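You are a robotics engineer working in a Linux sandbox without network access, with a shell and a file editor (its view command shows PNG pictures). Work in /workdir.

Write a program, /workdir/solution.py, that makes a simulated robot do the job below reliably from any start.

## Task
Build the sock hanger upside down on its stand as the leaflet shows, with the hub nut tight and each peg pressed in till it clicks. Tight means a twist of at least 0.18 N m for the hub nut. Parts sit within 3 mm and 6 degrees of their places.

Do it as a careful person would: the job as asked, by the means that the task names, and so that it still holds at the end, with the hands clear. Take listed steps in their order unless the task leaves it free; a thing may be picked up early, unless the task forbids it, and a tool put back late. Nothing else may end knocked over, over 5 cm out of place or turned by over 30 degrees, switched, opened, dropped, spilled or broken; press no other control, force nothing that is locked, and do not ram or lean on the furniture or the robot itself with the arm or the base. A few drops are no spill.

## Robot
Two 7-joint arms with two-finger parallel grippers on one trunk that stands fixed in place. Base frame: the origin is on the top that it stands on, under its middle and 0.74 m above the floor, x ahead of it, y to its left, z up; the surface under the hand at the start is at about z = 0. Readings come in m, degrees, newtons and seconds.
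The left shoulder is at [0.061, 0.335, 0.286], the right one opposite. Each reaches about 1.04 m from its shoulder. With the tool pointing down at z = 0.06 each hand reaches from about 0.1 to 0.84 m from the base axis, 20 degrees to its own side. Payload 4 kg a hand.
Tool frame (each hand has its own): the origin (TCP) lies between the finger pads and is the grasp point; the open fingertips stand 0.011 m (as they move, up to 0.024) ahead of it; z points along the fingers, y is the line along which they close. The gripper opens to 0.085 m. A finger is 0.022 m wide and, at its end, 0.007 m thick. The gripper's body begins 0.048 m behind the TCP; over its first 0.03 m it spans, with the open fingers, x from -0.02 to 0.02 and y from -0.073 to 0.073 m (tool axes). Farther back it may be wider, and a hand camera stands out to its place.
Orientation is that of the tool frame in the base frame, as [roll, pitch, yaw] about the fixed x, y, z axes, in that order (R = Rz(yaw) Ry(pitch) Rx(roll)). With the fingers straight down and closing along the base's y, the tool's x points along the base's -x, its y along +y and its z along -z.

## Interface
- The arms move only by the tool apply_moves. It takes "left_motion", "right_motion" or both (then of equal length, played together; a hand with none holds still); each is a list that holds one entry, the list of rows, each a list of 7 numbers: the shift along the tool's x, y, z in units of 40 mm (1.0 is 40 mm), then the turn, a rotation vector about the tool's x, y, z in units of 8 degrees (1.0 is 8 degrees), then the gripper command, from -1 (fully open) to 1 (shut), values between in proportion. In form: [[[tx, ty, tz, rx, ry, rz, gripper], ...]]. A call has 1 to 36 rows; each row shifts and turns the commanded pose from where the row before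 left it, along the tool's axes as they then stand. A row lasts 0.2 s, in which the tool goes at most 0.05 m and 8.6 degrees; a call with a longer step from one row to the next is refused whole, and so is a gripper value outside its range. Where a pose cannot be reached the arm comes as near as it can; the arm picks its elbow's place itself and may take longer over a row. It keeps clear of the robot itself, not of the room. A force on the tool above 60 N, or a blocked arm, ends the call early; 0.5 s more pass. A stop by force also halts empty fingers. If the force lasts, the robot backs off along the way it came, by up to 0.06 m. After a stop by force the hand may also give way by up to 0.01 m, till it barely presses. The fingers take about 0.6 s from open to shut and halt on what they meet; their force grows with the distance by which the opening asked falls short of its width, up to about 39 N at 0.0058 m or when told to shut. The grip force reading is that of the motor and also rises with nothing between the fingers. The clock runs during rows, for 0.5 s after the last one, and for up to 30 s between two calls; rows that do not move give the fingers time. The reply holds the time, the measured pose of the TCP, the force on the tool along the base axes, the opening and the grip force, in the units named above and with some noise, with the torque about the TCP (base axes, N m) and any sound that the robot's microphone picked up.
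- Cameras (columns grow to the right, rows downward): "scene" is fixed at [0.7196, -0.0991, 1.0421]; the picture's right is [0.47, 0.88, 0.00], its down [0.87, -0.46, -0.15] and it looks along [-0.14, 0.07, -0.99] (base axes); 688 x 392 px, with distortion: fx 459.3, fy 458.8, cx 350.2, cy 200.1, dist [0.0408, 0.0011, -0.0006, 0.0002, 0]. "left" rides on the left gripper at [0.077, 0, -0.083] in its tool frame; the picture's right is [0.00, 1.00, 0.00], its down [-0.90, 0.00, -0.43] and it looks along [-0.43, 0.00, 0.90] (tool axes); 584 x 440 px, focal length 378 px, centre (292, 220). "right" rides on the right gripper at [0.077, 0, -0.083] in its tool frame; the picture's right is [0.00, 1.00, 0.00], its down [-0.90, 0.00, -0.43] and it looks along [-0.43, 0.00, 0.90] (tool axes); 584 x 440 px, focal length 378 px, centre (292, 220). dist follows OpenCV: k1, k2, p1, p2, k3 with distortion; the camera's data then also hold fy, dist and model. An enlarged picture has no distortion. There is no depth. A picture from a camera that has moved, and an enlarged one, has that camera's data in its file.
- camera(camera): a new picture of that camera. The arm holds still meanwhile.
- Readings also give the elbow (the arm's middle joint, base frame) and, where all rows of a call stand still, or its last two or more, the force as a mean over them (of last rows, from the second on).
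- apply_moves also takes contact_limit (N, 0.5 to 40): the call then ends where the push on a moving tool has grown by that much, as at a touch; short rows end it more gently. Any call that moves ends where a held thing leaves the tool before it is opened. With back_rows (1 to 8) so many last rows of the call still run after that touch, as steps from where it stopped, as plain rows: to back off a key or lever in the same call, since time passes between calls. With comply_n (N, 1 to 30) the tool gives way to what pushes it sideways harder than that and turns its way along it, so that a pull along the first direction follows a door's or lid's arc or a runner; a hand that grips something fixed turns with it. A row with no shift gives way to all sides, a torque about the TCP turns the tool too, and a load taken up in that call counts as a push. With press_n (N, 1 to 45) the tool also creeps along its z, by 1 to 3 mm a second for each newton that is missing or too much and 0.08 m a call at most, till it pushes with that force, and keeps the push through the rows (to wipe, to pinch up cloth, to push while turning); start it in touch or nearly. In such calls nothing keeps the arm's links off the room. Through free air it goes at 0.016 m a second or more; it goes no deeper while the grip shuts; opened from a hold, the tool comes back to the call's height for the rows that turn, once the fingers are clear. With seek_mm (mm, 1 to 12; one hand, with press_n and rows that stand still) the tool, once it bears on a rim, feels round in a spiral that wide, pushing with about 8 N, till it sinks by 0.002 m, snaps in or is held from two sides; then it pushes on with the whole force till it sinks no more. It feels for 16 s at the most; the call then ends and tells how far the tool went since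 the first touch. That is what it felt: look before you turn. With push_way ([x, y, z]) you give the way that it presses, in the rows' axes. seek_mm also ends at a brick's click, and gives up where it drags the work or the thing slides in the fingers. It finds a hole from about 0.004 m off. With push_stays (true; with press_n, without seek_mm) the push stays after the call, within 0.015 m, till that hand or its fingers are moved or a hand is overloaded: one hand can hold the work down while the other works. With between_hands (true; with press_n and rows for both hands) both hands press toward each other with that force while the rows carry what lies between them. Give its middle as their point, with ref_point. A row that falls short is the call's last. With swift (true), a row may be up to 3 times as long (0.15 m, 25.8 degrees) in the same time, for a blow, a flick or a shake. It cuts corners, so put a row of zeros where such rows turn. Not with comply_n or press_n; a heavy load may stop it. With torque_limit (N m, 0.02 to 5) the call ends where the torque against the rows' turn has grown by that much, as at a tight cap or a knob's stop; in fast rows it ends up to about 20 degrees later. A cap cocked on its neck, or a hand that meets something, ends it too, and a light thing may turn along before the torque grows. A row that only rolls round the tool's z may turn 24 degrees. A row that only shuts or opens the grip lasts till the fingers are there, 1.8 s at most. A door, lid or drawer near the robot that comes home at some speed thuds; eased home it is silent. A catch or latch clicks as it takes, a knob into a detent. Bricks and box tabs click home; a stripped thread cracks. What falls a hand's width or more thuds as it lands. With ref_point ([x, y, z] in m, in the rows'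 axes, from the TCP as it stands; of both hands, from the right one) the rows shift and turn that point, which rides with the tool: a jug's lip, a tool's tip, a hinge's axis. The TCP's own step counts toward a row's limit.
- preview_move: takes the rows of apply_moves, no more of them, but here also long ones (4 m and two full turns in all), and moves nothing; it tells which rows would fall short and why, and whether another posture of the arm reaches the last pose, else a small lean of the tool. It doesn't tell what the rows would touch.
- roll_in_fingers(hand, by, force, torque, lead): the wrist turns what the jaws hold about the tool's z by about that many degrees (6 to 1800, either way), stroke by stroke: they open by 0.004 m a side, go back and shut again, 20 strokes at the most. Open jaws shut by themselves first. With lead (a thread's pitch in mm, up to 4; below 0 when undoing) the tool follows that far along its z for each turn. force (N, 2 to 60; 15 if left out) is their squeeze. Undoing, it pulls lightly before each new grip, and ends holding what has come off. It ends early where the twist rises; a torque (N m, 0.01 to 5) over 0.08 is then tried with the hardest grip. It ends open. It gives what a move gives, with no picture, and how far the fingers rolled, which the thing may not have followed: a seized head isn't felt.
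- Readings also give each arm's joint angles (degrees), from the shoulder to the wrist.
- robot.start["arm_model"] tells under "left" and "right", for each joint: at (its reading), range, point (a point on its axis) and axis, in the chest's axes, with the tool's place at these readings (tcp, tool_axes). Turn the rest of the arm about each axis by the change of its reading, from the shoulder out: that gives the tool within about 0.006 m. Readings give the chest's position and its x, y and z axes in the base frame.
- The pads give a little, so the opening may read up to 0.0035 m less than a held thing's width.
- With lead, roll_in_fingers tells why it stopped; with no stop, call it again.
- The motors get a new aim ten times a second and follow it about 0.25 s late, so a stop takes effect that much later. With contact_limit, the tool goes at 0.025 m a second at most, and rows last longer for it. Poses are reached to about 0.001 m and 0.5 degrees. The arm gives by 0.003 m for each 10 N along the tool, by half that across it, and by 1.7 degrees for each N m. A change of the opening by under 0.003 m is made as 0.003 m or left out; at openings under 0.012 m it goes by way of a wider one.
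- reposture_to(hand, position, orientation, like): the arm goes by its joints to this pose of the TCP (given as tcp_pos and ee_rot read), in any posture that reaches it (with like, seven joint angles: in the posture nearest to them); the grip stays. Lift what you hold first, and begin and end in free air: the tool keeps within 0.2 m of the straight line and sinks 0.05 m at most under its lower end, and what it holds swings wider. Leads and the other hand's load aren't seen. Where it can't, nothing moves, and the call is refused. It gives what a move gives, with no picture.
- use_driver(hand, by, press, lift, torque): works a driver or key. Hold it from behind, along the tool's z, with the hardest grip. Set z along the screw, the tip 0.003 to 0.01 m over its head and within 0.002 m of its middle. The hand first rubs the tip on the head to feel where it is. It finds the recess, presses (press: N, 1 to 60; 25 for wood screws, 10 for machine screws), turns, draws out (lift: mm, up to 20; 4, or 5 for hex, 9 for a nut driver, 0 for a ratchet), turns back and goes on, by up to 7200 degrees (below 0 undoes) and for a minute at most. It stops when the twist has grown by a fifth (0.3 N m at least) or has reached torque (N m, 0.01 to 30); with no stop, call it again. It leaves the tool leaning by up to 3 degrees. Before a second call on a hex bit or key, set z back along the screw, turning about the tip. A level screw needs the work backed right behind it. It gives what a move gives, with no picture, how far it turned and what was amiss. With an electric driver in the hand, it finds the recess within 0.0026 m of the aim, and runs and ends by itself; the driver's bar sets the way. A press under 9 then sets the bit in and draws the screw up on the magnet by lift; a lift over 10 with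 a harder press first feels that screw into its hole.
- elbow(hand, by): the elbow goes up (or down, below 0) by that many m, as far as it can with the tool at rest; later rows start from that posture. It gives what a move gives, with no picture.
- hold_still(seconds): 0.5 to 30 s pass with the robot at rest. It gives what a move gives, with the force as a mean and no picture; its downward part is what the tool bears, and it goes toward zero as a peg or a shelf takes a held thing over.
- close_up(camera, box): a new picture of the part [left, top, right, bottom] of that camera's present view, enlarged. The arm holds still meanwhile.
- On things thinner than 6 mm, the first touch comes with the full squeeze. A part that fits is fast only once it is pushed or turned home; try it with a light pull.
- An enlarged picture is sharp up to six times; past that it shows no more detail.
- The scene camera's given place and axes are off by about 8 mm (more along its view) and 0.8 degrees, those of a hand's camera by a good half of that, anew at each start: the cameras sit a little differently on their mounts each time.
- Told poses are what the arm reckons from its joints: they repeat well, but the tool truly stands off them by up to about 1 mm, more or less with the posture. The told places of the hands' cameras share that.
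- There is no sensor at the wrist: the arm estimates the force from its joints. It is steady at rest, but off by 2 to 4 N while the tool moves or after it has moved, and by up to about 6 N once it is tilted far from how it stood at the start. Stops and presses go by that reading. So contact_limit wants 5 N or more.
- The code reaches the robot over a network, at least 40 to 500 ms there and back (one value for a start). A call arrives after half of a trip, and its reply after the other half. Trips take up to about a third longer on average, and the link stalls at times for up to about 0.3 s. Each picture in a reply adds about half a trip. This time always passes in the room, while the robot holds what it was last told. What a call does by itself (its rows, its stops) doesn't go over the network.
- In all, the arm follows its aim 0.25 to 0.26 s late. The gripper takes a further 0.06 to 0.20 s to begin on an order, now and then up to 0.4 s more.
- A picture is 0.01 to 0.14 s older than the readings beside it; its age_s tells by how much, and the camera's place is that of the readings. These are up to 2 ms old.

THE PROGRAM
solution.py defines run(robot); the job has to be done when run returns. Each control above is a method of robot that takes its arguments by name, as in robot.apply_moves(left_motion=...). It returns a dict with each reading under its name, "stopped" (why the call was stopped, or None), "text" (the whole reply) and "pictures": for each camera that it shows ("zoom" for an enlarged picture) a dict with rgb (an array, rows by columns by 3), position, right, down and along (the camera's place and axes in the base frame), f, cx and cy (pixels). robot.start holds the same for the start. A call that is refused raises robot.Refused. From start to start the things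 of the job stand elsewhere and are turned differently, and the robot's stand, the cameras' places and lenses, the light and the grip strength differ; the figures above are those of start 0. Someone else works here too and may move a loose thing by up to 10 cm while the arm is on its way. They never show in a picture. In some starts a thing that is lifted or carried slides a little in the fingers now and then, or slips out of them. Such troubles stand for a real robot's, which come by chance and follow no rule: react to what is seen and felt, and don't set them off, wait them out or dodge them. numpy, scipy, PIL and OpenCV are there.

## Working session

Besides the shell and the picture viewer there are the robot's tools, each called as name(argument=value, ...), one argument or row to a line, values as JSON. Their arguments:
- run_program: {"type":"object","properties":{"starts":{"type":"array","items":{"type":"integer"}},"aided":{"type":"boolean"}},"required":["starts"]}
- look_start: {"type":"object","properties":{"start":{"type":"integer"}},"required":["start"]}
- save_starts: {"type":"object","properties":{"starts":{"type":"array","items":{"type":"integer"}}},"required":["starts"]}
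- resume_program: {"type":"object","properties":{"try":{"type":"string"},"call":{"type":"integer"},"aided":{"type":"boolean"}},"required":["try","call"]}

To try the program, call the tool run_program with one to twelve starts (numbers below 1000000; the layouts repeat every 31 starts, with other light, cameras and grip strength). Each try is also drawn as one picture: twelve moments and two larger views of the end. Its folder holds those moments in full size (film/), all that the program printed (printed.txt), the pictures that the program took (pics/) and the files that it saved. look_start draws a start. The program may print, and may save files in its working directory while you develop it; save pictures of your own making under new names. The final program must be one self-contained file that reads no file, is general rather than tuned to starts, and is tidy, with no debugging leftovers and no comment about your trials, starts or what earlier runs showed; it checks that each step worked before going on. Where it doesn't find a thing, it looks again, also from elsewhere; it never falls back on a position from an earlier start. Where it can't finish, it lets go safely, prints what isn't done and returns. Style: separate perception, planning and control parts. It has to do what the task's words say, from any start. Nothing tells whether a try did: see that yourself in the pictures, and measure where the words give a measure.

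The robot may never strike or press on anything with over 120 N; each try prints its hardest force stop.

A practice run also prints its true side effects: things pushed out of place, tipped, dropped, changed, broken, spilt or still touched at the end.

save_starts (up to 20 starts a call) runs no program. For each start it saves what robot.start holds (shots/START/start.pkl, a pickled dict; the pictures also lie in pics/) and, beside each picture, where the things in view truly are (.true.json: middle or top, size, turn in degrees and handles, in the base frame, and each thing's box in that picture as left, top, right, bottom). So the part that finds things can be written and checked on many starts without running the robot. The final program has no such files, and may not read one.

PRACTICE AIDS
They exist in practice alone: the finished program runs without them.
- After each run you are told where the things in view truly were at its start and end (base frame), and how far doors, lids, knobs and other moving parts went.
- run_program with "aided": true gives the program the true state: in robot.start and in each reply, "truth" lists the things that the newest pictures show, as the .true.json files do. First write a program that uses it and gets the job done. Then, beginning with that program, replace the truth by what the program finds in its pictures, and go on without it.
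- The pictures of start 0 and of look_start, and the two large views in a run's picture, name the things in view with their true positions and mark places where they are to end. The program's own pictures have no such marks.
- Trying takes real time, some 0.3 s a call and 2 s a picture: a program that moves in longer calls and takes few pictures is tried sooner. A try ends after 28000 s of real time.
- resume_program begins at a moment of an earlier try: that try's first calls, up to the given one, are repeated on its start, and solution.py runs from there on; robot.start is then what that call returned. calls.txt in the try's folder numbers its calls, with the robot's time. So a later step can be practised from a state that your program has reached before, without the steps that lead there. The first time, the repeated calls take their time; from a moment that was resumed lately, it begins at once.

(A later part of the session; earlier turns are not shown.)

```bash
cd /workdir; dev/tr 024_start19 20 75 170 | grep -v "plan_grasp" | cut -c1-170 | head -130
```

```text
 20 37.2 # camera right
 20 37.2 calibrate -> (<-0.1 1.8 8.0 y0.2 t0>, <504.6 -9.6 -1.6 y89.7 t0>, <504.6 -9.8 74.4 y134.7 t0>, 0.7556)
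 20 37.2 clear_the_stand ()
 20 37.2 look_over (-9.185e-18, -0.05, (270), 0.16)
 21 42.2 # R mv8 +5.0s <554.8 -10.4 170.8 y-0.3 t0> g85.1 F[1, 0, 0] q25,46,-16,65,12,71,-41 
 22 42.2 # camera right
 22 42.2 fit_pose -> (<503.9 -9.3 -1.4 y89.7 t0>, 0.7952)
 22 42.2 find_parts -> (arm<369.5 -80.5 17.6 y-144.3 t0> s0.71, yellow<616.7 130.3 17.7 y173.7 t87> s0.77, yellow<389.3 216.2 17.7 y155.7 t87> s0.43, red<609.9 -8.1 17.7 
 22 42.2 look_over (-0.05, 6.123e-18, (180), 0.16)
 23 46.6 # R mv12 +4.4s <504.0 -59.2 171.8 y-90.4 t0> g85.1 F[1, 0, -1] q34,35,5,83,-4,62,-119 
 24 46.6 # camera right
 24 46.6 fit_pose -> (<504.7 -9.0 -1.5 y89.7 t0>, 0.7579)
 24 46.6 find_parts -> (arm<382.3 -72.3 17.5 y-144.3 t0> s0.61, yellow<374.0 205.5 17.6 y-174.3 t87> s0.44, yellow<700.3 68.0 17.6 y-114.3 t87> s0.42, yellow<661.1 188.2 
 24 46.6 look_over (3.062e-18, 0.05, (90), 0.16)
 25 55.4 # R mv34 +8.8s <454.7 -8.0 171.0 y179.8 t0> g85.1 F[0, 1, -1] q7,49,-62,84,44,74,106 
 26 55.4 # camera right
 26 55.4 fit_pose -> (<505.3 -9.7 -1.5 y89.7 t0>, 0.6629)
 26 55.4 find_parts -> (arm<392.9 -71.0 17.5 y-144.3 t0> s0.59, arm<579.9 -236.1 17.5 y101.7 t0> s0.38, yellow<693.1 99.0 17.7 y113.7 t87> s0.70, red<615.3 -8.6 17.7 y-17
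 26 55.4 look_over (0.05, 0, (0), 0.16)
 27 60.0 # R mv12 +4.6s <505.9 40.3 171.2 y89.8 t0> g85.1 F[0, 1, 0] q22,49,-39,67,30,74,31 
 28 60.0 # camera right
 28 60.0 fit_pose -> (<504.6 -10.7 -1.8 y89.7 t0>, 0.8146)
 28 60.0 find_parts -> (arm<571.6 -189.1 17.2 y95.7 t0> s0.37, yellow<625.3 124.9 17.4 y173.7 t87> s0.78, red<612.6 -13.7 17.4 y-168.3 t87> s0.76)
 28 60.0 turn_hub_to_its_stop ()
 29 62.5 # R mv3 +2.5s <504.8 -9.8 141.1 y89.5 t0> g29.9 F[1, 1, 0] q15,47,-40,77,31,66,31 
 30 62.5 # close_up right box=(140, 105, 446, 336)
 30 62.5 fit_pose -> (<504.8 -10.0 74.5 y134.7 t0>, 0.6748)
 30 62.5 fit_pose -> (<504.8 -10.0 74.5 y134.6 t0>, 0.6793)
 30 62.5 fit_pose -> (<504.8 -10.0 74.5 y134.8 t0>, 0.6684)
 31 64.4 # R mv2 +1.9s <504.8 -9.4 125.0 y89.5 t0> g29.9 F[-1, 1, 0] q15,48,-39,79,32,64,31 
 32 65.6 # R mv2 +1.2s <504.9 -10.4 125.3 y89.5 t0> g29.9 F[-1, 0, 0] q15,48,-39,79,32,64,31 
 33 66.7 # R mv2 +1.1s <505.3 -10.4 124.0 y89.5 t0> g29.9 F[-2, 1, -1] q15,49,-39,78,32,65,31 
 34 68.1 # R mv2 cl=6 +1.4s <504.4 -9.7 113.1 y90.0 t0> g29.9 F[-3, 1, 0] q15,49,-39,80,32,62,31 
 34 68.1 feel -> 0.0003761
 35 69.4 # R mv1 +1.3s <504.4 -9.7 113.2 y90.0 t0> g7.3 F[-2, 0, 0] q15,49,-39,80,32,62,31 
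 35 69.4 shut_on -> True
 36 71.0 # R mv4 torque_limit=0.25 +1.6s <504.6 -9.8 113.2 y82.1 t0> g7.3 F[1, 0, -1] q16,48,-37,80,31,62,24 
 36 71.0 turn_against -> False
 37 72.3 # R mv1 +1.3s <504.6 -9.8 113.1 y82.1 t0> g30.4 F[1, 0, -1] q16,48,-37,80,31,62,24 
 38 73.4 # R mv2 +1.1s <504.3 -9.6 141.0 y82.1 t0> g30.4 F[1, 1, 1] q16,46,-38,78,29,65,25 
 39 73.4 # close_up right box=(141, 108, 446, 338)
 39 73.4 fit_pose -> (<504.8 -10.1 74.5 y129.6 t0>, 0.6767)
 39 73.4 fit_pose -> (<504.8 -10.1 74.5 y129.5 t0>, 0.6702)
 39 73.4 fit_pose -> (<504.8 -10.1 74.5 y129.8 t0>, 0.671)
 39 73.4 fit_pose -> (<504.8 -10.1 74.5 y129.8 t0>, 0.6692)
 39 73.4 fit (arm, 0)
 40 77.2 # R mv11 +3.8s <451.1 -420.3 328.7 y10.3 t0> g30.4 F[-1, 0, 1] q-31,14,-23,87,5,80,18 
 40 77.2 inspect (left, arm<378.2 -78.9 17.4 y-144.3 t0> s0.84)
 41 80.7 # L mv13 +3.5s <377.7 -78.9 137.7 y35.5 t0> g85.1 F[-1, 2, -1] q51,38,-2,86,1,57,-89 
 42 80.7 # camera left
 42 80.7 fit_pose -> (<504.3 -11.1 0.5 y89.8 t0>, 0.8548)
 42 80.7 find_parts -> (arm<376.1 -82.6 19.5 y-144.2 t0> s0.83)
 43 80.7 # close_up left box=(109, 46, 459, 310)
 43 80.7 locate -> arm<379.6 -79.6 19.5 y-146.0 t1> s0.97
 43 80.7 inspect -> arm<379.6 -79.6 19.5 y-146.0 t1> s0.97
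 43 80.7 pick (left, arm<379.6 -79.6 19.5 y-146.0 t1> s0.97)
 43 80.7 approach (left, arm<379.6 -79.6 19.5 y-146.0 t1> s0.97, <369.3 -86.2 40.3 y34.0 t1>, 0.034)
 44 84.7 # L mv5 +4.0s <368.3 -85.2 68.7 y33.7 t1> g33.7 F[0, 0, -1] q53,43,-1,91,3,46,-89 
 45 84.7 # close_up left box=(28, 11, 536, 394)
 45 84.7 fit_pose -> (<379.3 -79.5 19.5 y-145.9 t1>, 0.8466)
 46 86.2 # L mv2 +1.5s <368.6 -85.5 57.4 y34.2 t1> g33.7 q53,44,-1,91,2,44,-90 
 46 86.2 approach -> <369.0 -86.1 40.4 y34.1 t1>
 47 87.8 # L mv2 cl=6 +1.6s <369.0 -85.4 40.7 y34.2 t1> g33.7 F[0, 1, 1] q53,46,-1,92,2,42,-90 
 47 87.8 feel -> 0.0003195
 48 89.2 # L mv1 +1.4s <369.0 -85.4 40.8 y34.2 t1> g20.0 F[0, 1, 2] q53,46,-1,92,2,42,-90 
 48 89.2 shut_on -> True
 49 90.3 # L mv2 +1.1s <368.3 -85.8 69.1 y34.2 t1> g20.0 F[0, 0, -1] q53,43,-1,91,2,46,-90 
 49 90.3 line_up (left, 0)
 50 95.0 # L mv18 +4.7s <451.2 54.2 132.2 y-50.0 t0> g20.0 F[-1, 1, 0] q21,36,-22,94,16,53,1 
 51 95.0 # close_up left box=(0, 0, 584, 440)
 51 95.0 fit_load -> (Load(arm [12.9, 1.0, 21.8, -0.1, 179.2, 0.2] w20), 0.8802)
 51 95.0 fit_pose -> (<503.3 -10.7 74.6 y130.2 t0>, 0.4846)
 51 95.0 fit_pose -> (<503.4 -10.4 74.6 y126.5 t0>, 0.4936)
 51 95.0 fit_pose -> (<503.4 -10.2 74.5 y133.4 t0>, 0.4445)
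 51 95.0 fit_pose -> (<503.2 -10.8 74.6 y129.9 t0>, 0.5076)
 51 95.0 line_up -> <449.6 55.0 102.2 y-50.0 t1>
 51 95.0 lay_arm (left, 0, <449.6 55.0 102.2 y-50.0 t1>)
 52 96.7 # L mv2 +1.7s <449.3 55.1 117.5 y-50.0 t1> g20.0 F[-1, 1, 0] q21,36,-22,96,17,50,0 
 53 98.4 # L mv2 cl=6 +1.7s <450.1 54.6 105.0 y-50.0 t1> g20.0 F[-1, 0, 1] q21,38,-21,97,17,48,0 stopped=stopped in row 2 (left hand): the force on the tool changed by as
 54 99.6 # L mv2 cl=7 +1.2s <450.2 54.6 105.0 y-50.0 t1> g20.0 F[-1, 0, 1] q21,38,-21,97,17,48,0 stopped=stopped in row 2 (left hand): the force on the tool changed by as
 54 99.6 feel -> 0.004781
 55 100.8 # L mv1 +1.2s <450.2 54.6 104.9 y-50.0 t1> g34.1 F[-1, 0, 0] q21,38,-21,97,17,48,0 
 56 101.9 # L mv2 +1.1s <449.8 54.9 147.1 y-50.0 t1> g34.1 F[0, 0, -2] q20,34,-23,94,15,54,2 
 57 101.9 # close_up left box=(0, 0, 584, 440)
 57 101.9 fit_pose -> (<457.5 43.6 83.2 y130.0 t1>, 0.9392)
 57 101.9 fit_pose -> (<457.5 43.6 83.2 y130.0 t1>, 0.9444)
 57 101.9 fit_pose -> (<456.0 42.6 81.4 y133.5 t1>, 0.3644)
 57 101.9 fit_pose -> (<463.3 48.3 81.4 y121.6 t0>, 0.2622)
 57 101.9 fit_pose -> (<452.2 39.1 81.5 y138.1 t0>, 0.3347)
 57 101.9 PRINT Trying again: the arm does not lie true on its pin.
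 57 101.9 fit (arm, 0)
 58 105.3 # L mv10 +3.4s <450.0 420.4 329.7 y9.9 t0> g34.1 F[0, 0, -2] q-16,12,-4,88,1,79,2 
 58 105.3 inspect (right, arm<573.2 -244.0 17.4 y89.7 t0> s0.81)
 59 108.3 # R mv11 +3.0s <573.7 -242.8 135.5 y90.0 t0> g85.1 F[-1, 1, 0] q-11,43,-36,85,27,61,59 
 60 108.3 # camera right
 60 108.3 fit_pose -> (<505.5 -9.3 -1.5 y89.8 t0>, 0.8763)
 60 108.3 find_parts -> (arm<486.4 -275.2 17.5 y-150.2 t0> s0.85, arm<574.6 -245.6 17.5 y89.8 t0> s0.82)
 61 108.3 # close_up right box=(111, 42, 472, 313)
 61 108.3 locate -> arm<575.0 -243.3 16.6 y-88.5 t0> s0.98
 61 108.3 locate -> arm<488.0 -273.4 17.0 y30.4 t0> s0.97
 61 108.3 locate -> arm<575.0 -243.3 16.5 y-88.5 t0> s0.98
 61 108.3 inspect -> arm<575.0 -243.3 16.6 y-88.5 t0> s0.98
 61 108.3 pick (right, arm<575.0 -243.3 16.6 y-88.5 t0> s0.98)
 61 108.3 approach (right, arm<575.0 -243.3 16.6 y-88.5 t0> s0.98, <574.8 -243.3 39.6 y91.5 t0>, 0.029)
 62 116.3 # R mv3 +8.0s <574.6 -241.8 66.0 y91.7 t0> g28.8 F[0, 2, 1] q-10,49,-34,88,32,52,57 
 63 116.3 # close_up right box=(45, 42, 541, 416)
 63 116.3 fit_pose -> (<574.6 -243.7 16.7 y-88.5 t0>, 0.9894)
 64 117.8 # R mv2 +1.5s <574.0 -243.1 55.6 y91.7 t0> g28.8 F[-2, 2, 0] q-10,50,-34,89,33,51,57 
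 65 119.0 # R mv2 +1.2s <574.5 -243.7 56.7 y91.7 t1> g28.8 F[-1, 2, 0] q-10,49,-33,90,33,50,56 
 65 119.0 approach -> <574.4 -243.7 39.7 y91.5 t0>
 66 120.6 # R mv2 cl=6 +1.6s <574.6 -243.3 39.2 y91.7 t1> g28.8 F[0, 2, -1] q-9,51,-32,90,34,48,55 
 66 120.6 feel -> -0.0005145
 67 121.9 # R mv1 +1.3s <574.6 -243.3 39.3 y91.7 t1> g20.0 F[0, 2, 0] q-9,51,-32,90,34,48,55 
 67 121.9 shut_on -> True
 68 123.1 # R mv2 +1.2s <574.6 -243.9 67.3 y91.7 t1> g20.0 F[0, 3, -2] q-10,48,-34,89,32,52,57 
 68 123.1 line_up (right, 0)
 69 128.4 # R mv22 +5.3s <456.2 43.9 131.2 y-49.6 t0> g20.0 F[-1, 1, -1] q43,41,-0,80,1,59,-93 
 70 128.4 # close_up right box=(0, 0, 584, 440)
 70 128.4 fit_load -> (Load(arm [-0.8, -0.1, 22.4, 0.4, -179.9, -0.0] w20), 0.8333)
 70 128.4 fit_pose -> (<504.3 -9.8 74.6 y129.8 t0>, 0.7807)
 70 128.4 fit_pose -> (<504.3 -9.8 74.6 y126.7 t0>, 0.6651)
 70 128.4 fit_pose -> (<504.3 -9.8 74.6 y132.7 t0>, 0.6471)
 70 128.4 fit_pose -> (<504.3 -9.8 74.6 y129.9 t0>, 0.7762)
 70 128.4 line_up -> <458.8 44.5 103.0 y-49.9 t0>
 70 128.4 lay_arm (right, 0, <458.8 44.5 103.0 y-49.9 t0>)
 71 130.2 # R mv2 +1.8s <457.8 44.3 116.2 y-49.5 t0> g20.0 F[-2, 2, 1] q43,42,-0,81,1,57,-93 
 72 131.3 # R mv2 +1.1s <458.7 44.5 118.5 y-50.0 t0> g20.0 F[-1, 2, 0] q43,42,-0,80,0,57,-93 
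 73 132.5 # R mv2 cl=6 +1.2s <459.0 44.5 115.1 y-50.0 t0> g20.0 F[-1, 1, 1] q43,42,-0,81,-0,57,-93 stopped=stopped in row 1 (right hand): the force on the tool changed by
 74 133.8 # R mv2 cl=7 +1.3s <459.2 44.8 115.1 y-50.0 t0> g20.0 F[-1, 1, 0] q43,42,-0,81,-0,57,-93 stopped=stopped in row 1 (right hand): the force on the tool changed by
 74 133.8 feel -> 0.01411
```

View /workdir/runs/024_start19/film.png

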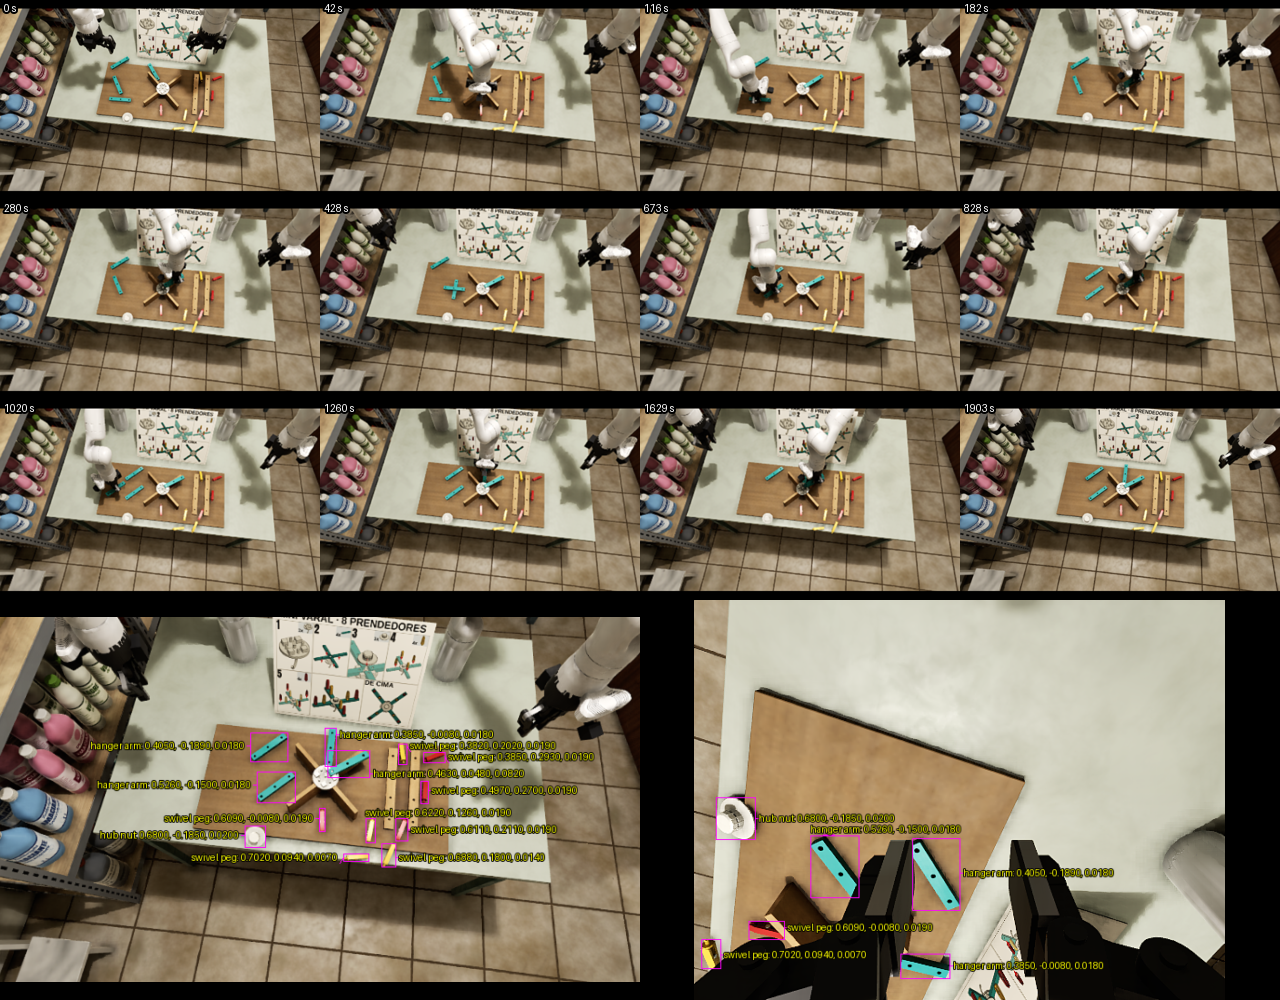

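```bash
cd /workdir; dev/tr 024_start18 145 170 170 | grep -v "plan_grasp\|# [LR] " | cut -c1-190 | head -70; dev/tr 024_start18 1 21 170 | grep "calibrate ->"
```

```text
145 306.1 # close_up right box=(0, 0, 584, 440)
145 306.1 fit_pose -> (<560.0 136.7 82.0 y39.7 t0>, 0.9392)
145 306.1 lay_arm -> True
145 306.1 PRINT Fitted arm 4 of 4.
145 306.1 check_the_arms ()
148 313.8 # camera left
148 313.8 fit_pose -> (<504.4 88.7 75.9 y130.7 t0>, 0.5574)
148 313.8 fit_pose -> (<505.2 89.7 75.8 y126.8 t0>, 0.4609)
148 313.8 fit_pose -> (<504.5 88.0 75.9 y132.5 t0>, 0.5486)
148 313.8 fit_pose -> (<504.3 88.3 75.9 y130.0 t0>, 0.5154)
148 313.8 fit_pose -> (<459.2 143.5 82.7 y129.6 t0>, 0.728)
148 313.8 fit_pose -> (<450.4 42.1 82.8 y-140.2 t0>, 0.7839)
148 313.8 fit_pose -> (<551.3 33.4 84.1 y-50.5 t0>, 0.841)
148 313.8 fit_pose -> (<548.1 31.6 81.9 y-54.7 t0>, 0.261)
148 313.8 fit_pose -> (<553.2 36.1 82.0 y-45.5 t0>, 0.3948)
148 313.8 fit_pose -> (<545.0 29.4 81.8 y-58.4 t0>, 0.2084)
148 313.8 fit_pose -> (<554.7 38.4 82.1 y-41.9 t0>, 0.2648)
148 313.8 fit_pose -> (<560.3 135.5 83.1 y39.4 t1>, 0.9109)
148 313.8 check_the_arms -> False
148 313.8 fit (arm, 2)
148 313.8 inspect (left, arm<550.4 33.4 81.9 y-50.0 t0> s0.50)
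150 317.3 # camera left
150 317.3 fit_pose -> (<505.2 89.0 1.1 y89.8 t0>, 0.6853)
150 317.3 find_parts -> (arm<547.0 34.9 20.1 y131.8 t0> s0.68, hub nut<649.8 224.5 14.1 y89.8 t0> s0.82, yellow<503.5 223.1 20.2 y-96.2 t87> s0.81, yellow<422.2 321.0 20.
151 317.3 # close_up left box=(113, 42, 456, 301)
151 317.3 locate -> arm<578.6 0.4 83.6 y129.4 t1> s0.80
151 317.3 locate -> arm<545.3 31.4 23.7 y39.5 t88> s0.67
151 317.3 inspect -> arm<545.3 31.4 23.7 y39.5 t88> s0.67
151 317.3 pick (left, arm<545.3 31.4 23.7 y39.5 t88> s0.67)
151 317.3 plan_drag -> (<549.4 6.6 57.6 y-135.2 t15>, [-0.026, -0.096, -0.0])
151 317.3 drag (left, <549.4 6.6 57.6 y-135.2 t15>, [-0.026, -0.096, -0.0])
156 339.1 feel -> -0.0005333
157 340.4 PRINT Trying again: the arm had to be drawn clear first.
157 340.4 fit (arm, 2)
158 344.5 inspect (right, arm<578.6 0.4 83.6 y129.4 t1> s0.80)
160 348.0 # camera right
160 348.0 fit_pose -> (<505.0 90.2 -0.5 y89.9 t0>, 0.8345)
160 348.0 find_parts -> (arm<568.8 8.0 18.5 y131.9 t0> s0.67, yellow<435.2 -119.2 18.6 y-132.1 t87> s0.63)
161 348.0 # close_up right box=(111, 35, 466, 303)
161 348.0 locate -> arm<561.8 12.1 22.4 y39.6 t89> s0.62
161 348.0 locate -> arm<550.6 25.7 22.2 y39.5 t89> s0.60
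161 348.0 inspect -> arm<561.8 12.1 22.4 y39.6 t89> s0.62
161 348.0 pick (right, arm<561.8 12.1 22.4 y39.6 t89> s0.62)
161 348.0 approach (right, arm<561.8 12.1 22.4 y39.6 t89> s0.62, <599.1 -33.1 43.9 y129.8 t13>, 0.026)
163 361.9 # close_up right box=(0, 0, 584, 440)
163 361.9 fit_pose -> (<562.0 12.3 22.4 y39.8 t89>, 0.4685)
164 363.9 approach -> <599.3 -32.9 43.9 y129.9 t13>
165 365.8 feel -> 0.0002403
166 367.3 shut_on -> False
168 370.3 PRINT Trying again: the fingers missed the arm.
168 370.3 fit (arm, 2)
168 370.3 search (arm)
168 370.3 take_stock ()
 11 22.0 calibrate -> (<0.7 2.3 -3.5 y0.4 t0>, <505.0 88.5 1.2 y89.8 t0>, <504.9 88.4 77.2 y134.7 t0>, 0.7266)
 20 41.5 calibrate -> (<0.6 3.5 3.6 y0.5 t1>, <504.9 89.9 -0.4 y89.8 t0>, <504.9 89.8 75.6 y134.9 t0>, 0.7408)
```

View /workdir/runs/024_start18/film.png

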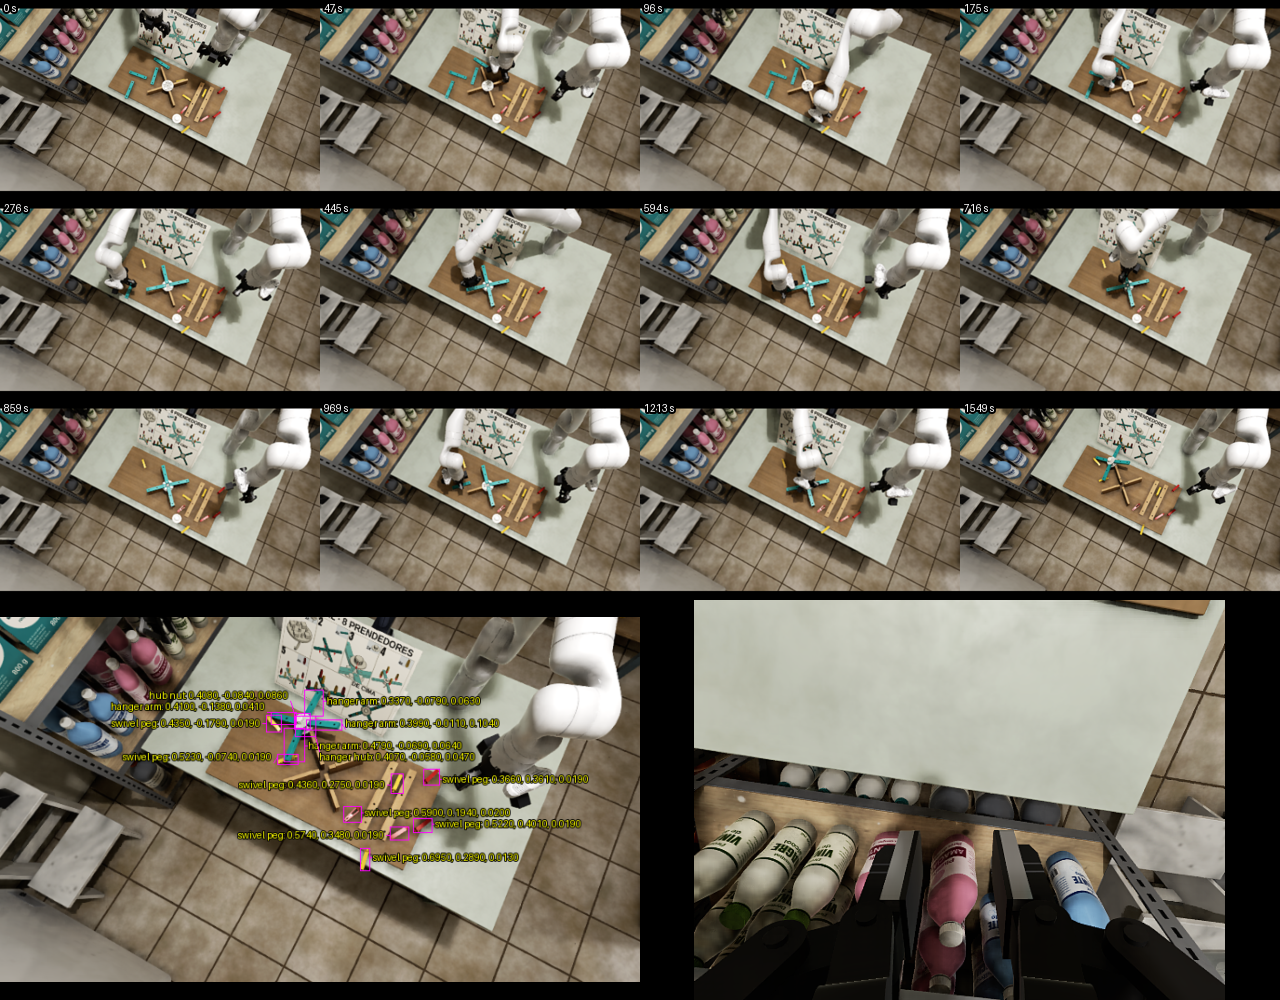

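```bash
cd /workdir; dev/tr 024_start18 334 412 170 | grep -v "plan_grasp\|# [LR] \|find_parts\|camera\|close_up" | cut -c1-150 | head -80; echo ......;  dev/tr 024_start18 516 556 250 | grep -v "plan_grasp\|find_parts" | cut -c1-230 | grep -v "# [LR] mv[0-9]* +" | head -80
```

```text
334 847.4 PRINT Trying again: the arm had to be drawn clear first.
334 847.4 fit (arm, 2)
334 847.4 search (arm)
334 847.4 take_stock ()
337 854.5 fit_pose -> (<505.1 88.6 0.9 y89.8 t0>, 0.7523)
337 854.5 take_stock -> 
339 859.1 fit_pose -> (<486.3 85.6 10.5 y89.8 t1>, 0.7892)
339 859.1 locate -> arm<551.9 35.4 89.5 y-45.4 t5> s0.84
339 859.1 inspect (left, arm<551.9 35.4 89.5 y-45.4 t5> s0.84)
341 867.3 fit_pose -> (<505.3 89.2 0.9 y89.8 t0>, 0.6947)
342 867.3 locate -> arm<555.9 43.9 20.2 y43.1 t88> s1.00
342 867.3 locate -> arm<582.5 4.4 86.2 y133.3 t7> s0.81
342 867.3 inspect -> arm<582.5 4.4 86.2 y133.3 t7> s0.81
342 867.3 pick (left, arm<582.5 4.4 86.2 y133.3 t7> s0.81)
342 867.3 approach (left, arm<582.5 4.4 86.2 y133.3 t7> s0.81, <583.8 6.7 107.1 y-46.7 t7>, 0.034)
344 881.7 fit_pose -> (<582.9 5.3 86.2 y133.9 t7>, 0.5099)
347 886.4 approach -> <584.2 7.6 107.1 y-46.1 t7>
348 888.3 feel -> 6.507e-05
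349 889.8 shut_on -> True
350 891.3 line_up (left, 2)
352 896.9 fit_load -> (Load(arm [-2.3, -0.5, 25.5, -0.4, 177.5, -0.1] w20), 0.5931)
352 896.9 fit_pose -> (<504.6 88.9 75.6 y132.4 t0>, 0.5902)
352 896.9 fit_pose -> (<505.0 88.5 75.5 y127.6 t0>, 0.4528)
352 896.9 fit_pose -> (<504.8 89.0 75.6 y132.9 t0>, 0.5818)
352 896.9 fit_pose -> (<504.6 88.7 75.6 y129.9 t0>, 0.4362)
352 896.9 line_up -> <550.3 34.9 107.1 y130.1 t3>
352 896.9 lay_arm (left, 2, <550.3 34.9 107.1 y130.1 t3>)
355 904.0 feel -> 0.003172
358 906.8 fit_pose -> (<550.6 34.7 81.2 y-50.4 t0>, 0.1928)
358 906.8 fit_pose -> (<547.9 32.5 81.6 y-54.2 t0>, 0.1802)
358 906.8 fit_pose -> (<552.1 35.0 81.6 y-45.3 t0>, 0.3208)
358 906.8 fit_pose -> (<545.2 29.7 81.8 y-58.4 t0>, 0.2417)
358 906.8 fit_pose -> (<557.0 40.0 81.6 y-42.3 t0>, 0.1912)
358 906.8 PRINT Trying again: the arm does not lie true on its pin.
358 906.8 fit (arm, 2)
358 906.8 search (arm)
358 906.8 take_stock ()
360 910.0 fit_pose -> (<504.5 88.3 1.0 y89.8 t0>, 0.8558)
360 910.0 take_stock -> 
362 913.9 fit_pose -> (<486.1 85.6 10.2 y89.8 t1>, 0.8121)
362 913.9 locate -> arm<546.9 11.0 80.6 y-23.9 t15> s0.57
362 913.9 inspect (right, arm<544.2 -19.4 20.0 y155.7 t0> s0.85)
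364 924.1 fit_pose -> (<505.1 90.5 -0.5 y89.8 t0>, 0.7231)
365 924.1 locate -> arm<568.3 14.9 78.2 y-135.6 t78> s0.43
365 924.1 locate -> arm<548.2 -19.9 17.6 y155.0 t0> s1.00
365 924.1 inspect -> arm<548.2 -19.9 17.6 y155.0 t0> s1.00
365 924.1 pick (right, arm<548.2 -19.9 17.6 y155.0 t0> s1.00)
365 924.1 approach (right, arm<548.2 -19.9 17.6 y155.0 t0> s1.00, <602.0 -45.0 39.9 y155.0 t14>, 0.034)
367 935.8 fit_pose -> (<548.3 -20.1 17.6 y155.0 t0>, 0.9132)
370 940.8 approach -> <602.1 -45.3 39.9 y155.0 t14>
371 942.6 feel -> 9.354e-05
372 944.1 shut_on -> True
373 945.5 hand_over (right, left)
373 945.5 plan_handover -> None
373 945.5 PRINT Trying again: the arm needs another grip.
373 945.5 put_aside (right)
373 945.5 plan_put_aside -> <606.6 -111.6 39.9 y135.0 t14>
375 950.4 feel -> 0.01235
377 953.1 fit (arm, 2)
377 953.1 inspect (right, arm<564.3 -69.8 17.7 y135.1 t0> s1.00)
379 955.0 fit_pose -> (<504.7 90.5 -0.6 y89.9 t0>, 0.9048)
380 955.0 locate -> arm<564.2 -69.1 17.6 y134.6 t0> s1.00
380 955.0 inspect -> arm<564.2 -69.1 17.6 y134.6 t0> s1.00
380 955.0 pick (right, arm<564.2 -69.1 17.6 y134.6 t0> s1.00)
380 955.0 approach (right, arm<564.2 -69.1 17.6 y134.6 t0> s1.00, <564.3 -69.0 38.6 y-45.4 t0>, 0.034)
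382 969.0 fit_pose -> (<564.4 -68.8 17.6 y134.6 t0>, 0.9418)
384 972.5 approach -> <564.5 -68.7 38.6 y-45.4 t0>
385 974.4 feel -> -0.0002352
386 975.9 shut_on -> True
387 977.4 line_up (right, 2)
388 980.5 PRINT Trying again: the arm slipped out of the right hand.
389 981.9 fit (arm, 2)
390 985.3 inspect (left, arm<560.9 -32.9 19.0 y0.0 t0> s0.60)
393 991.4 fit_pose -> (<504.8 89.0 1.0 y89.7 t0>, 0.6819)
394 991.4 locate -> arm<561.5 -42.1 19.8 y-177.1 t1> s0.99
394 991.4 inspect -> arm<561.5 -42.1 19.8 y-177.1 t1> s0.99
394 991.4 pick (left, arm<561.5 -42.1 19.8 y-177.1 t1> s0.99)
394 991.4 approach (left, arm<561.5 -42.1 19.8 y-177.1 t1> s0.99, <555.9 -42.0 42.1 y3.2 t15>, 0.034)
396 996.5 fit_pose -> (<561.2 -42.2 20.0 y-177.1 t1>, 0.9392)
399 1001.4 approach -> <555.7 -42.0 42.3 y3.2 t15>
......
517 1366.1 # close_up right box=(122, 106, 452, 355)
517 1366.1 fit_load -> (Load(yellow peg [0.9, -0.5, 32.8, -0.1, 1.4, 0.1] w12), 0.7182)
517 1366.1 fit_pose -> (<555.9 40.0 83.2 y-44.9 t0>, 0.939)
517 1366.1 line_up -> <552.9 42.2 146.4 y-44.8 t1>
517 1366.1 press_peg (right, 2, <552.9 42.2 146.4 y-44.8 t1>)
517 1366.1 find_hole (right, <552.9 42.2 146.4 y-44.8 t1>, <553.4 42.5 113.6 y-44.9 t0>)
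519 1370.5 # R mv2 cl=6 +2.2s <553.1 42.7 144.9 y-44.8 t1> g11.9 F[-1, 0, 0] q43,50,17,60,-15,72,-73 stopped=stopped in row 2 (right hand): the force on the tool changed by as much as was asked; the commanded pose now lies on the 
519 1370.5 feel -> 0.007588
519 1370.5 find_hole -> -0.001512
520 1373.0 # R mv8 press_n=36 push_way=(0.02618, -1.214e-16, 0.9997) +2.5s <554.2 43.7 144.8 y-44.8 t1> g11.9 F[-12, -6, 35] q44,50,17,60,-15,72,-73 
523 1376.5 press -> False
524 1379.1 # R mv8 press_n=44 push_way=(0.02792, 0.005234, 0.9996) +2.6s <553.9 43.5 140.4 y-44.8 t2> g11.9 F[-12, -7, 40] q43,50,16,60,-15,71,-73 
526 1381.5 press -> False
527 1381.5 # close_up right box=(99, 107, 483, 397)
527 1381.5 fit_pose -> (<557.3 40.1 83.2 y-44.5 t0>, 0.9825)
527 1381.5 fit_pose -> (<554.8 42.6 113.1 y-43.2 t1>, 0.6768)
527 1381.5 fit_pose -> (<555.0 42.9 118.8 y-44.7 t1>, 0.5123)
527 1381.5 fit_pose -> (<555.0 42.9 121.7 y-44.1 t1>, 0.4813)
527 1381.5 peg_height -> -0.0005012
527 1381.5 draw_peg_out (right, 2)
529 1383.7 # close_up right box=(55, 15, 513, 361)
529 1383.7 fit_pose -> (<557.0 39.9 81.8 y-44.6 t0>, 0.9757)
529 1383.7 fit_pose -> (<557.0 39.9 82.5 y-44.6 t0>, 0.9854)
529 1383.7 fit_pose -> (<557.0 39.8 83.3 y-44.5 t0>, 0.9853)
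530 1385.7 draw_peg_out -> True
530 1385.7 PRINT Undoing the nut: arm 3 lies upside down.
530 1385.7 put_aside (right)
530 1385.7 plan_put_aside -> <521.2 -47.9 60.7 y135.0 t45>
532 1395.3 # R mv2 cl=6 +2.6s <521.4 -49.2 55.7 y134.9 t45> g11.9 F[0, 1, 0] q-4,72,-40,62,-2,76,117 stopped=stopped in row 2 (right hand): the force on the tool changed by as much as was asked; the commanded pose now lies on the 
532 1395.3 feel -> 0.00697
534 1398.1 take_nut_off ()
539 1409.4 # L mv2 cl=6 +1.9s <507.3 90.5 117.3 y0.3 t0> g41.8 F[0, 1, 0] q26,38,-4,90,3,53,-31 
539 1409.4 feel -> 4.518e-05
540 1487.8 # L roll_in_fingers by=-1080 torque=1.2 lead=-1.25 +78.4s <505.9 88.8 120.9 y169.7 t1> g42.1 F[0, 2, 1] q56,44,47,92,-36,60,-168 fingers rolled=-890.0 strokes=6
540 1487.8 screw -> 
540 1487.8 nut_on_stud (left)
543 1491.6 # close_up left box=(174, 137, 420, 322)
543 1491.6 fit_pose -> (<504.4 88.9 93.3 y139.6 t0>, 0.6521)
543 1491.6 turn_arm_over (2)
545 1495.3 # camera left
545 1495.3 fit_pose -> (<505.4 90.0 77.1 y139.0 t0>, 0.3329)
545 1495.3 fit_pose -> (<505.0 90.0 77.2 y136.3 t0>, 0.3263)
545 1495.3 fit_pose -> (<505.1 90.0 77.2 y143.2 t0>, 0.3589)
545 1495.3 fit_pose -> (<560.2 43.4 83.7 y-39.3 t0>, 0.6287)
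545 1495.3 grip_arm (<560.2 43.4 83.1 y-39.3 t0>)
549 1505.2 # L mv2 cl=6 +1.7s <589.3 18.8 103.5 y-39.4 t0> g47.9 F[1, -1, 0] q29,52,-3,64,2,65,8 
549 1505.2 feel -> -0.0001432
550 1506.8 shut_on -> True
550 1506.8 grip_arm -> left
551 1508.3 hand_over (left, right)
551 1508.3 plan_handover -> (<467.4 -0.8 240.0 y-89.7 t90>, <-38.2 -0.7 41.3 y179.9 t0>)
552 1511.1 PRINT Trying again: the arm slipped out of the left hand.
553 1512.7 turn_arm_over (2)
555 1514.8 # camera left
555 1514.8 fit_pose -> (<507.2 89.2 77.1 y138.7 t0>, 0.2326)
555 1514.8 fit_pose -> (<506.8 88.7 77.1 y135.4 t0>, 0.2179)
555 1514.8 fit_pose -> (<506.8 89.2 77.1 y142.8 t0>, 0.2324)
555 1514.8 PRINT Trying again: the hub was not made out.
555 1514.8 take_stock ()
```

```bash
cd /workdir; dev/tr 024_start16 335 412 250 | grep -v "plan_grasp\|find_parts\|close_up\|camera" | cut -c1-175 | grep -v "# [LR] mv[0-9]* +" | head -120
```

```text
335 835.9 fit_pose -> (<452.8 -158.2 80.1 y-135.6 t0>, 0.8107)
335 835.9 fit_pose -> (<455.3 -155.8 109.9 y-136.3 t0>, 0.5197)
335 835.9 fit_pose -> (<455.3 -155.8 112.1 y-136.5 t0>, 0.5376)
335 835.9 fit_pose -> (<455.4 -155.7 119.5 y-136.3 t0>, 0.4496)
335 835.9 peg_height -> 0.001666
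335 835.9 press_peg -> True
335 835.9 PRINT Fitted yellow peg 2 of 4.
335 835.9 fit (yellow peg, 2)
335 835.9 inspect (left, yellow<604.4 44.3 17.0 y101.8 t87> s0.87)
337 840.1 fit_pose -> (<504.1 -109.6 0.3 y90.0 t0>, 0.834)
338 840.1 locate -> yellow<598.3 38.7 28.4 y-71.4 t76> s0.60
338 840.1 inspect -> yellow<598.3 38.7 28.4 y-71.4 t76> s0.60
338 840.1 pick (left, yellow<598.3 38.7 28.4 y-71.4 t76> s0.60)
338 840.1 approach (left, yellow<598.3 38.7 28.4 y-71.4 t76> s0.60, <602.1 33.0 46.9 y-70.1 t5>, 0.029)
340 848.9 fit_pose -> (<598.5 38.9 28.4 y-72.4 t76>, 0.4841)
343 853.5 approach -> <602.2 33.2 46.9 y-71.1 t5>
344 855.4 # L mv2 cl=6 +1.9s <602.3 33.5 46.8 y-70.9 t5> g28.6 F[0, 2, -1] q23,59,-8,60,3,64,42 
344 855.4 feel -> -5.792e-05
345 856.9 shut_on -> True
346 858.2 hand_over (left, right)
346 858.2 plan_handover -> (<504.1 127.1 110.6 y90.2 t38>, <-43.2 0.0 9.3 y-0.0 t76>)
348 863.5 fit_load -> (Load(yellow peg [-7.7, -0.9, 22.2, -60.2, 60.6, -74.7] w15), 0.5383)
351 873.0 # R mv2 cl=6 +2.7s <504.1 86.6 122.9 y0.6 t40> g29.9 F[4, -1, -4] q15,45,-18,95,-46,32,13 
351 873.0 feel -> -7.441e-05
352 874.5 shut_on -> True
356 881.3 line_up (right, 2)
358 884.8 fit_load -> (Load(yellow peg [-1.5, 0.3, 28.5, 11.5, 0.1, 179.6] w12), 0.5988)
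358 884.8 fit_pose -> (<554.0 -160.1 80.1 y-45.9 t0>, 0.9173)
358 884.8 line_up -> <555.2 -161.0 138.6 y-45.9 t7>
358 884.8 press_peg (right, 2, <555.2 -161.0 138.6 y-45.9 t7>)
358 884.8 find_hole (right, <555.2 -161.0 138.6 y-45.9 t7>, <551.5 -157.5 110.5 y-45.9 t0>)
362 892.1 # R mv2 cl=6 +1.4s <554.9 -161.1 155.4 y-45.9 t7> g13.3 F[1, -1, 1] q24,40,16,80,-18,67,-49 stopped=stopped in row 1 (right hand): the force on the tool changed by a
363 893.5 # R mv2 cl=7 +1.4s <554.8 -161.2 155.5 y-45.9 t7> g13.3 F[2, 2, 0] q24,39,16,80,-18,67,-49 stopped=stopped in row 1 (right hand): the force on the tool changed by as
363 893.5 feel -> 0.02602
367 898.9 # R mv2 cl=6 +1.4s <553.6 -159.0 155.6 y-45.8 t8> g13.3 F[0, 1, -2] q24,39,16,80,-18,67,-49 stopped=stopped in row 1 (right hand): the force on the tool changed by a
368 900.3 # R mv2 cl=7 +1.4s <554.3 -159.5 155.7 y-45.8 t7> g13.3 F[1, 0, -1] q24,39,16,80,-18,66,-49 stopped=stopped in row 1 (right hand): the force on the tool changed by a
368 900.3 feel -> 0.02622
372 905.7 # R mv2 cl=6 +1.5s <557.4 -163.6 155.0 y-46.0 t7> g13.6 F[1, 2, -2] q24,40,16,80,-17,67,-49 stopped=stopped in row 1 (right hand): the force on the tool changed by a
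373 907.1 # R mv2 cl=7 +1.4s <557.0 -163.1 155.0 y-45.9 t7> g13.6 F[2, 2, -3] q24,39,16,80,-17,66,-50 stopped=stopped in row 1 (right hand): the force on the tool changed by a
373 907.1 feel -> 0.02555
375 909.8 # R mv2 cl=6 +1.4s <554.5 -162.5 154.9 y-46.0 t7> g13.6 F[2, 0, -1] q24,39,16,80,-17,67,-50 stopped=stopped in row 1 (right hand): the force on the tool changed by a
376 911.3 # R mv2 cl=7 +1.5s <554.6 -162.6 154.9 y-46.0 t7> g13.6 F[1, 2, -2] q24,39,16,80,-17,67,-50 stopped=stopped in row 1 (right hand): the force on the tool changed by a
376 911.3 feel -> 0.02542
379 915.4 # R mv2 cl=6 +1.5s <556.3 -160.7 154.6 y-46.0 t8> g13.6 F[2, 0, -2] q24,40,16,79,-18,67,-50 stopped=stopped in row 1 (right hand): the force on the tool changed by a
380 916.8 # R mv2 cl=7 +1.4s <556.3 -160.8 154.5 y-45.9 t8> g13.6 F[1, 1, -2] q23,40,15,80,-18,67,-49 stopped=stopped in row 1 (right hand): the force on the tool changed by a
380 916.8 feel -> 0.02502
382 919.5 # R mv2 cl=6 +1.4s <557.3 -162.8 154.9 y-45.9 t7> g13.6 F[2, -1, -1] q24,40,16,79,-17,67,-50 stopped=stopped in row 1 (right hand): the force on the tool changed by 
383 921.0 # R mv2 cl=7 +1.5s <557.3 -162.9 154.9 y-45.9 t7> g13.6 F[3, 0, 0] q24,40,16,80,-17,67,-50 stopped=stopped in row 1 (right hand): the force on the tool changed by as
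383 921.0 feel -> 0.02542
385 923.7 # R mv2 cl=6 +1.4s <553.2 -158.6 154.8 y-46.0 t7> g13.6 F[2, 2, -3] q24,39,16,80,-17,67,-50 stopped=stopped in row 1 (right hand): the force on the tool changed by a
386 925.1 # R mv2 cl=7 +1.4s <553.2 -159.0 154.8 y-45.9 t7> g13.6 F[2, 1, -2] q24,39,15,81,-17,66,-50 stopped=stopped in row 1 (right hand): the force on the tool changed by a
386 925.1 feel -> 0.02532
388 927.9 # R mv2 cl=6 +1.4s <556.3 -159.7 154.8 y-45.9 t7> g13.6 F[0, 0, -2] q24,40,15,80,-17,67,-50 stopped=stopped in row 1 (right hand): the force on the tool changed by a
389 929.3 # R mv2 cl=7 +1.4s <556.4 -159.7 154.7 y-45.9 t7> g13.6 F[2, 1, -2] q24,40,15,80,-17,67,-50 stopped=stopped in row 1 (right hand): the force on the tool changed by a
389 929.3 feel -> 0.02522
389 929.3 find_hole -> 0.01612
390 931.8 # R mv8 press_n=36 push_way=(0.1271, -0.003462, 0.9919) +2.5s <565.4 -168.5 144.2 y-46.2 t6> g15.0 F[5, -12, 29] q23,41,16,80,-17,65,-49 
392 934.3 press -> False
393 936.8 # R mv8 press_n=44 push_way=(0.1271, 1.18e-16, 0.9919) +2.5s <559.4 -162.5 112.7 y-45.5 t7> g15.0 F[-4, -7, 27] q23,42,14,83,-18,60,-48 
395 939.2 press -> False
396 939.2 fit_pose -> (<554.7 -159.9 80.1 y-46.6 t0>, 0.3664)
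396 939.2 fit_pose -> (<550.5 -163.7 80.1 y-48.2 t0>, 0.3523)
396 939.2 fit_pose -> (<557.2 -157.4 80.1 y-43.1 t0>, 0.3983)
396 939.2 fit_pose -> (<549.7 -163.8 80.1 y-50.9 t0>, 0.3166)
396 939.2 fit_pose -> (<558.8 -155.4 80.1 y-41.1 t0>, 0.8784)
396 939.2 fit_pose -> (<556.2 -153.1 109.7 y-40.2 t0>, 0.3903)
396 939.2 fit_pose -> (<556.1 -153.1 115.6 y-40.5 t0>, 0.3455)
396 939.2 fit_pose -> (<556.1 -153.1 120.1 y-41.1 t0>, 0.3771)
396 939.2 peg_height -> inf
396 939.2 draw_peg_out (right, 2)
398 941.4 fit_pose -> (<558.9 -155.2 79.6 y-41.2 t0>, 0.885)
398 941.4 fit_pose -> (<558.8 -155.3 80.1 y-41.2 t0>, 0.8912)
398 941.4 fit_pose -> (<558.9 -155.3 88.8 y-41.4 t0>, 0.4241)
399 943.4 draw_peg_out -> True
399 943.4 press_peg -> False
399 943.4 line_up (right, 2)
401 944.8 fit_load -> (Load(yellow peg [3.5, -0.5, 18.6, -29.1, -0.8, 177.6] w12), 0.6514)
401 944.8 fit_pose -> (<558.5 -155.4 80.1 y-41.3 t0>, 0.9536)
401 944.8 line_up -> <548.7 -147.1 127.0 y-41.3 t19>
401 944.8 press_peg (right, 2, <548.7 -147.1 127.0 y-41.3 t19>)
401 944.8 find_hole (right, <548.7 -147.1 127.0 y-41.3 t19>, <555.8 -153.0 110.5 y-41.3 t0>)
404 952.1 # R mv2 cl=6 +1.9s <548.9 -147.3 127.2 y-41.2 t19> g15.0 F[2, 0, -2] q48,38,27,95,2,44,-70 stopped=stopped in row 1 (right hand): the force on the tool changed by as
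404 952.1 feel -> 0.00932
404 952.1 find_hole -> 0.0002197
405 954.6 # R mv8 press_n=36 push_way=(-0.319, -0.009925, 0.9477) +2.5s <551.3 -148.3 113.5 y-41.5 t19> g15.0 F[-7, -4, 36] q47,39,26,96,2,41,-70 
406 955.8 press -> False
407 958.3 # R mv8 press_n=44 push_way=(-0.3223, -0.009913, 0.9466) +2.5s <549.7 -146.5 113.3 y-41.1 t19> g15.0 F[-13, -3, 44] q48,39,26,96,2,41,-70 
408 959.4 press -> False
409 959.4 fit_pose -> (<557.7 -157.0 80.1 y-42.3 t0>, 0.95)
409 959.4 fit_pose -> (<555.0 -154.5 110.4 y-41.6 t1>, 0.4531)
409 959.4 fit_pose -> (<555.0 -154.5 115.6 y-41.2 t0>, 0.4076)
409 959.4 fit_pose -> (<555.0 -154.5 119.9 y-41.7 t0>, 0.4289)
409 959.4 peg_height -> -0.0001339
409 959.4 draw_peg_out (right, 2)
411 961.5 fit_pose -> (<557.7 -157.0 80.9 y-42.2 t0>, 0.9639)
411 961.5 fit_pose -> (<557.7 -156.9 81.4 y-42.2 t0>, 0.9581)
411 961.5 fit_pose -> (<557.7 -156.9 81.9 y-42.3 t0>, 0.9474)
412 963.5 draw_peg_out -> True
412 963.5 PRINT Undoing the nut: arm 3 lies upside down.
412 963.5 put_aside (right)
412 963.5 plan_put_aside -> <503.6 -220.3 46.2 y-90.0 t45>
```

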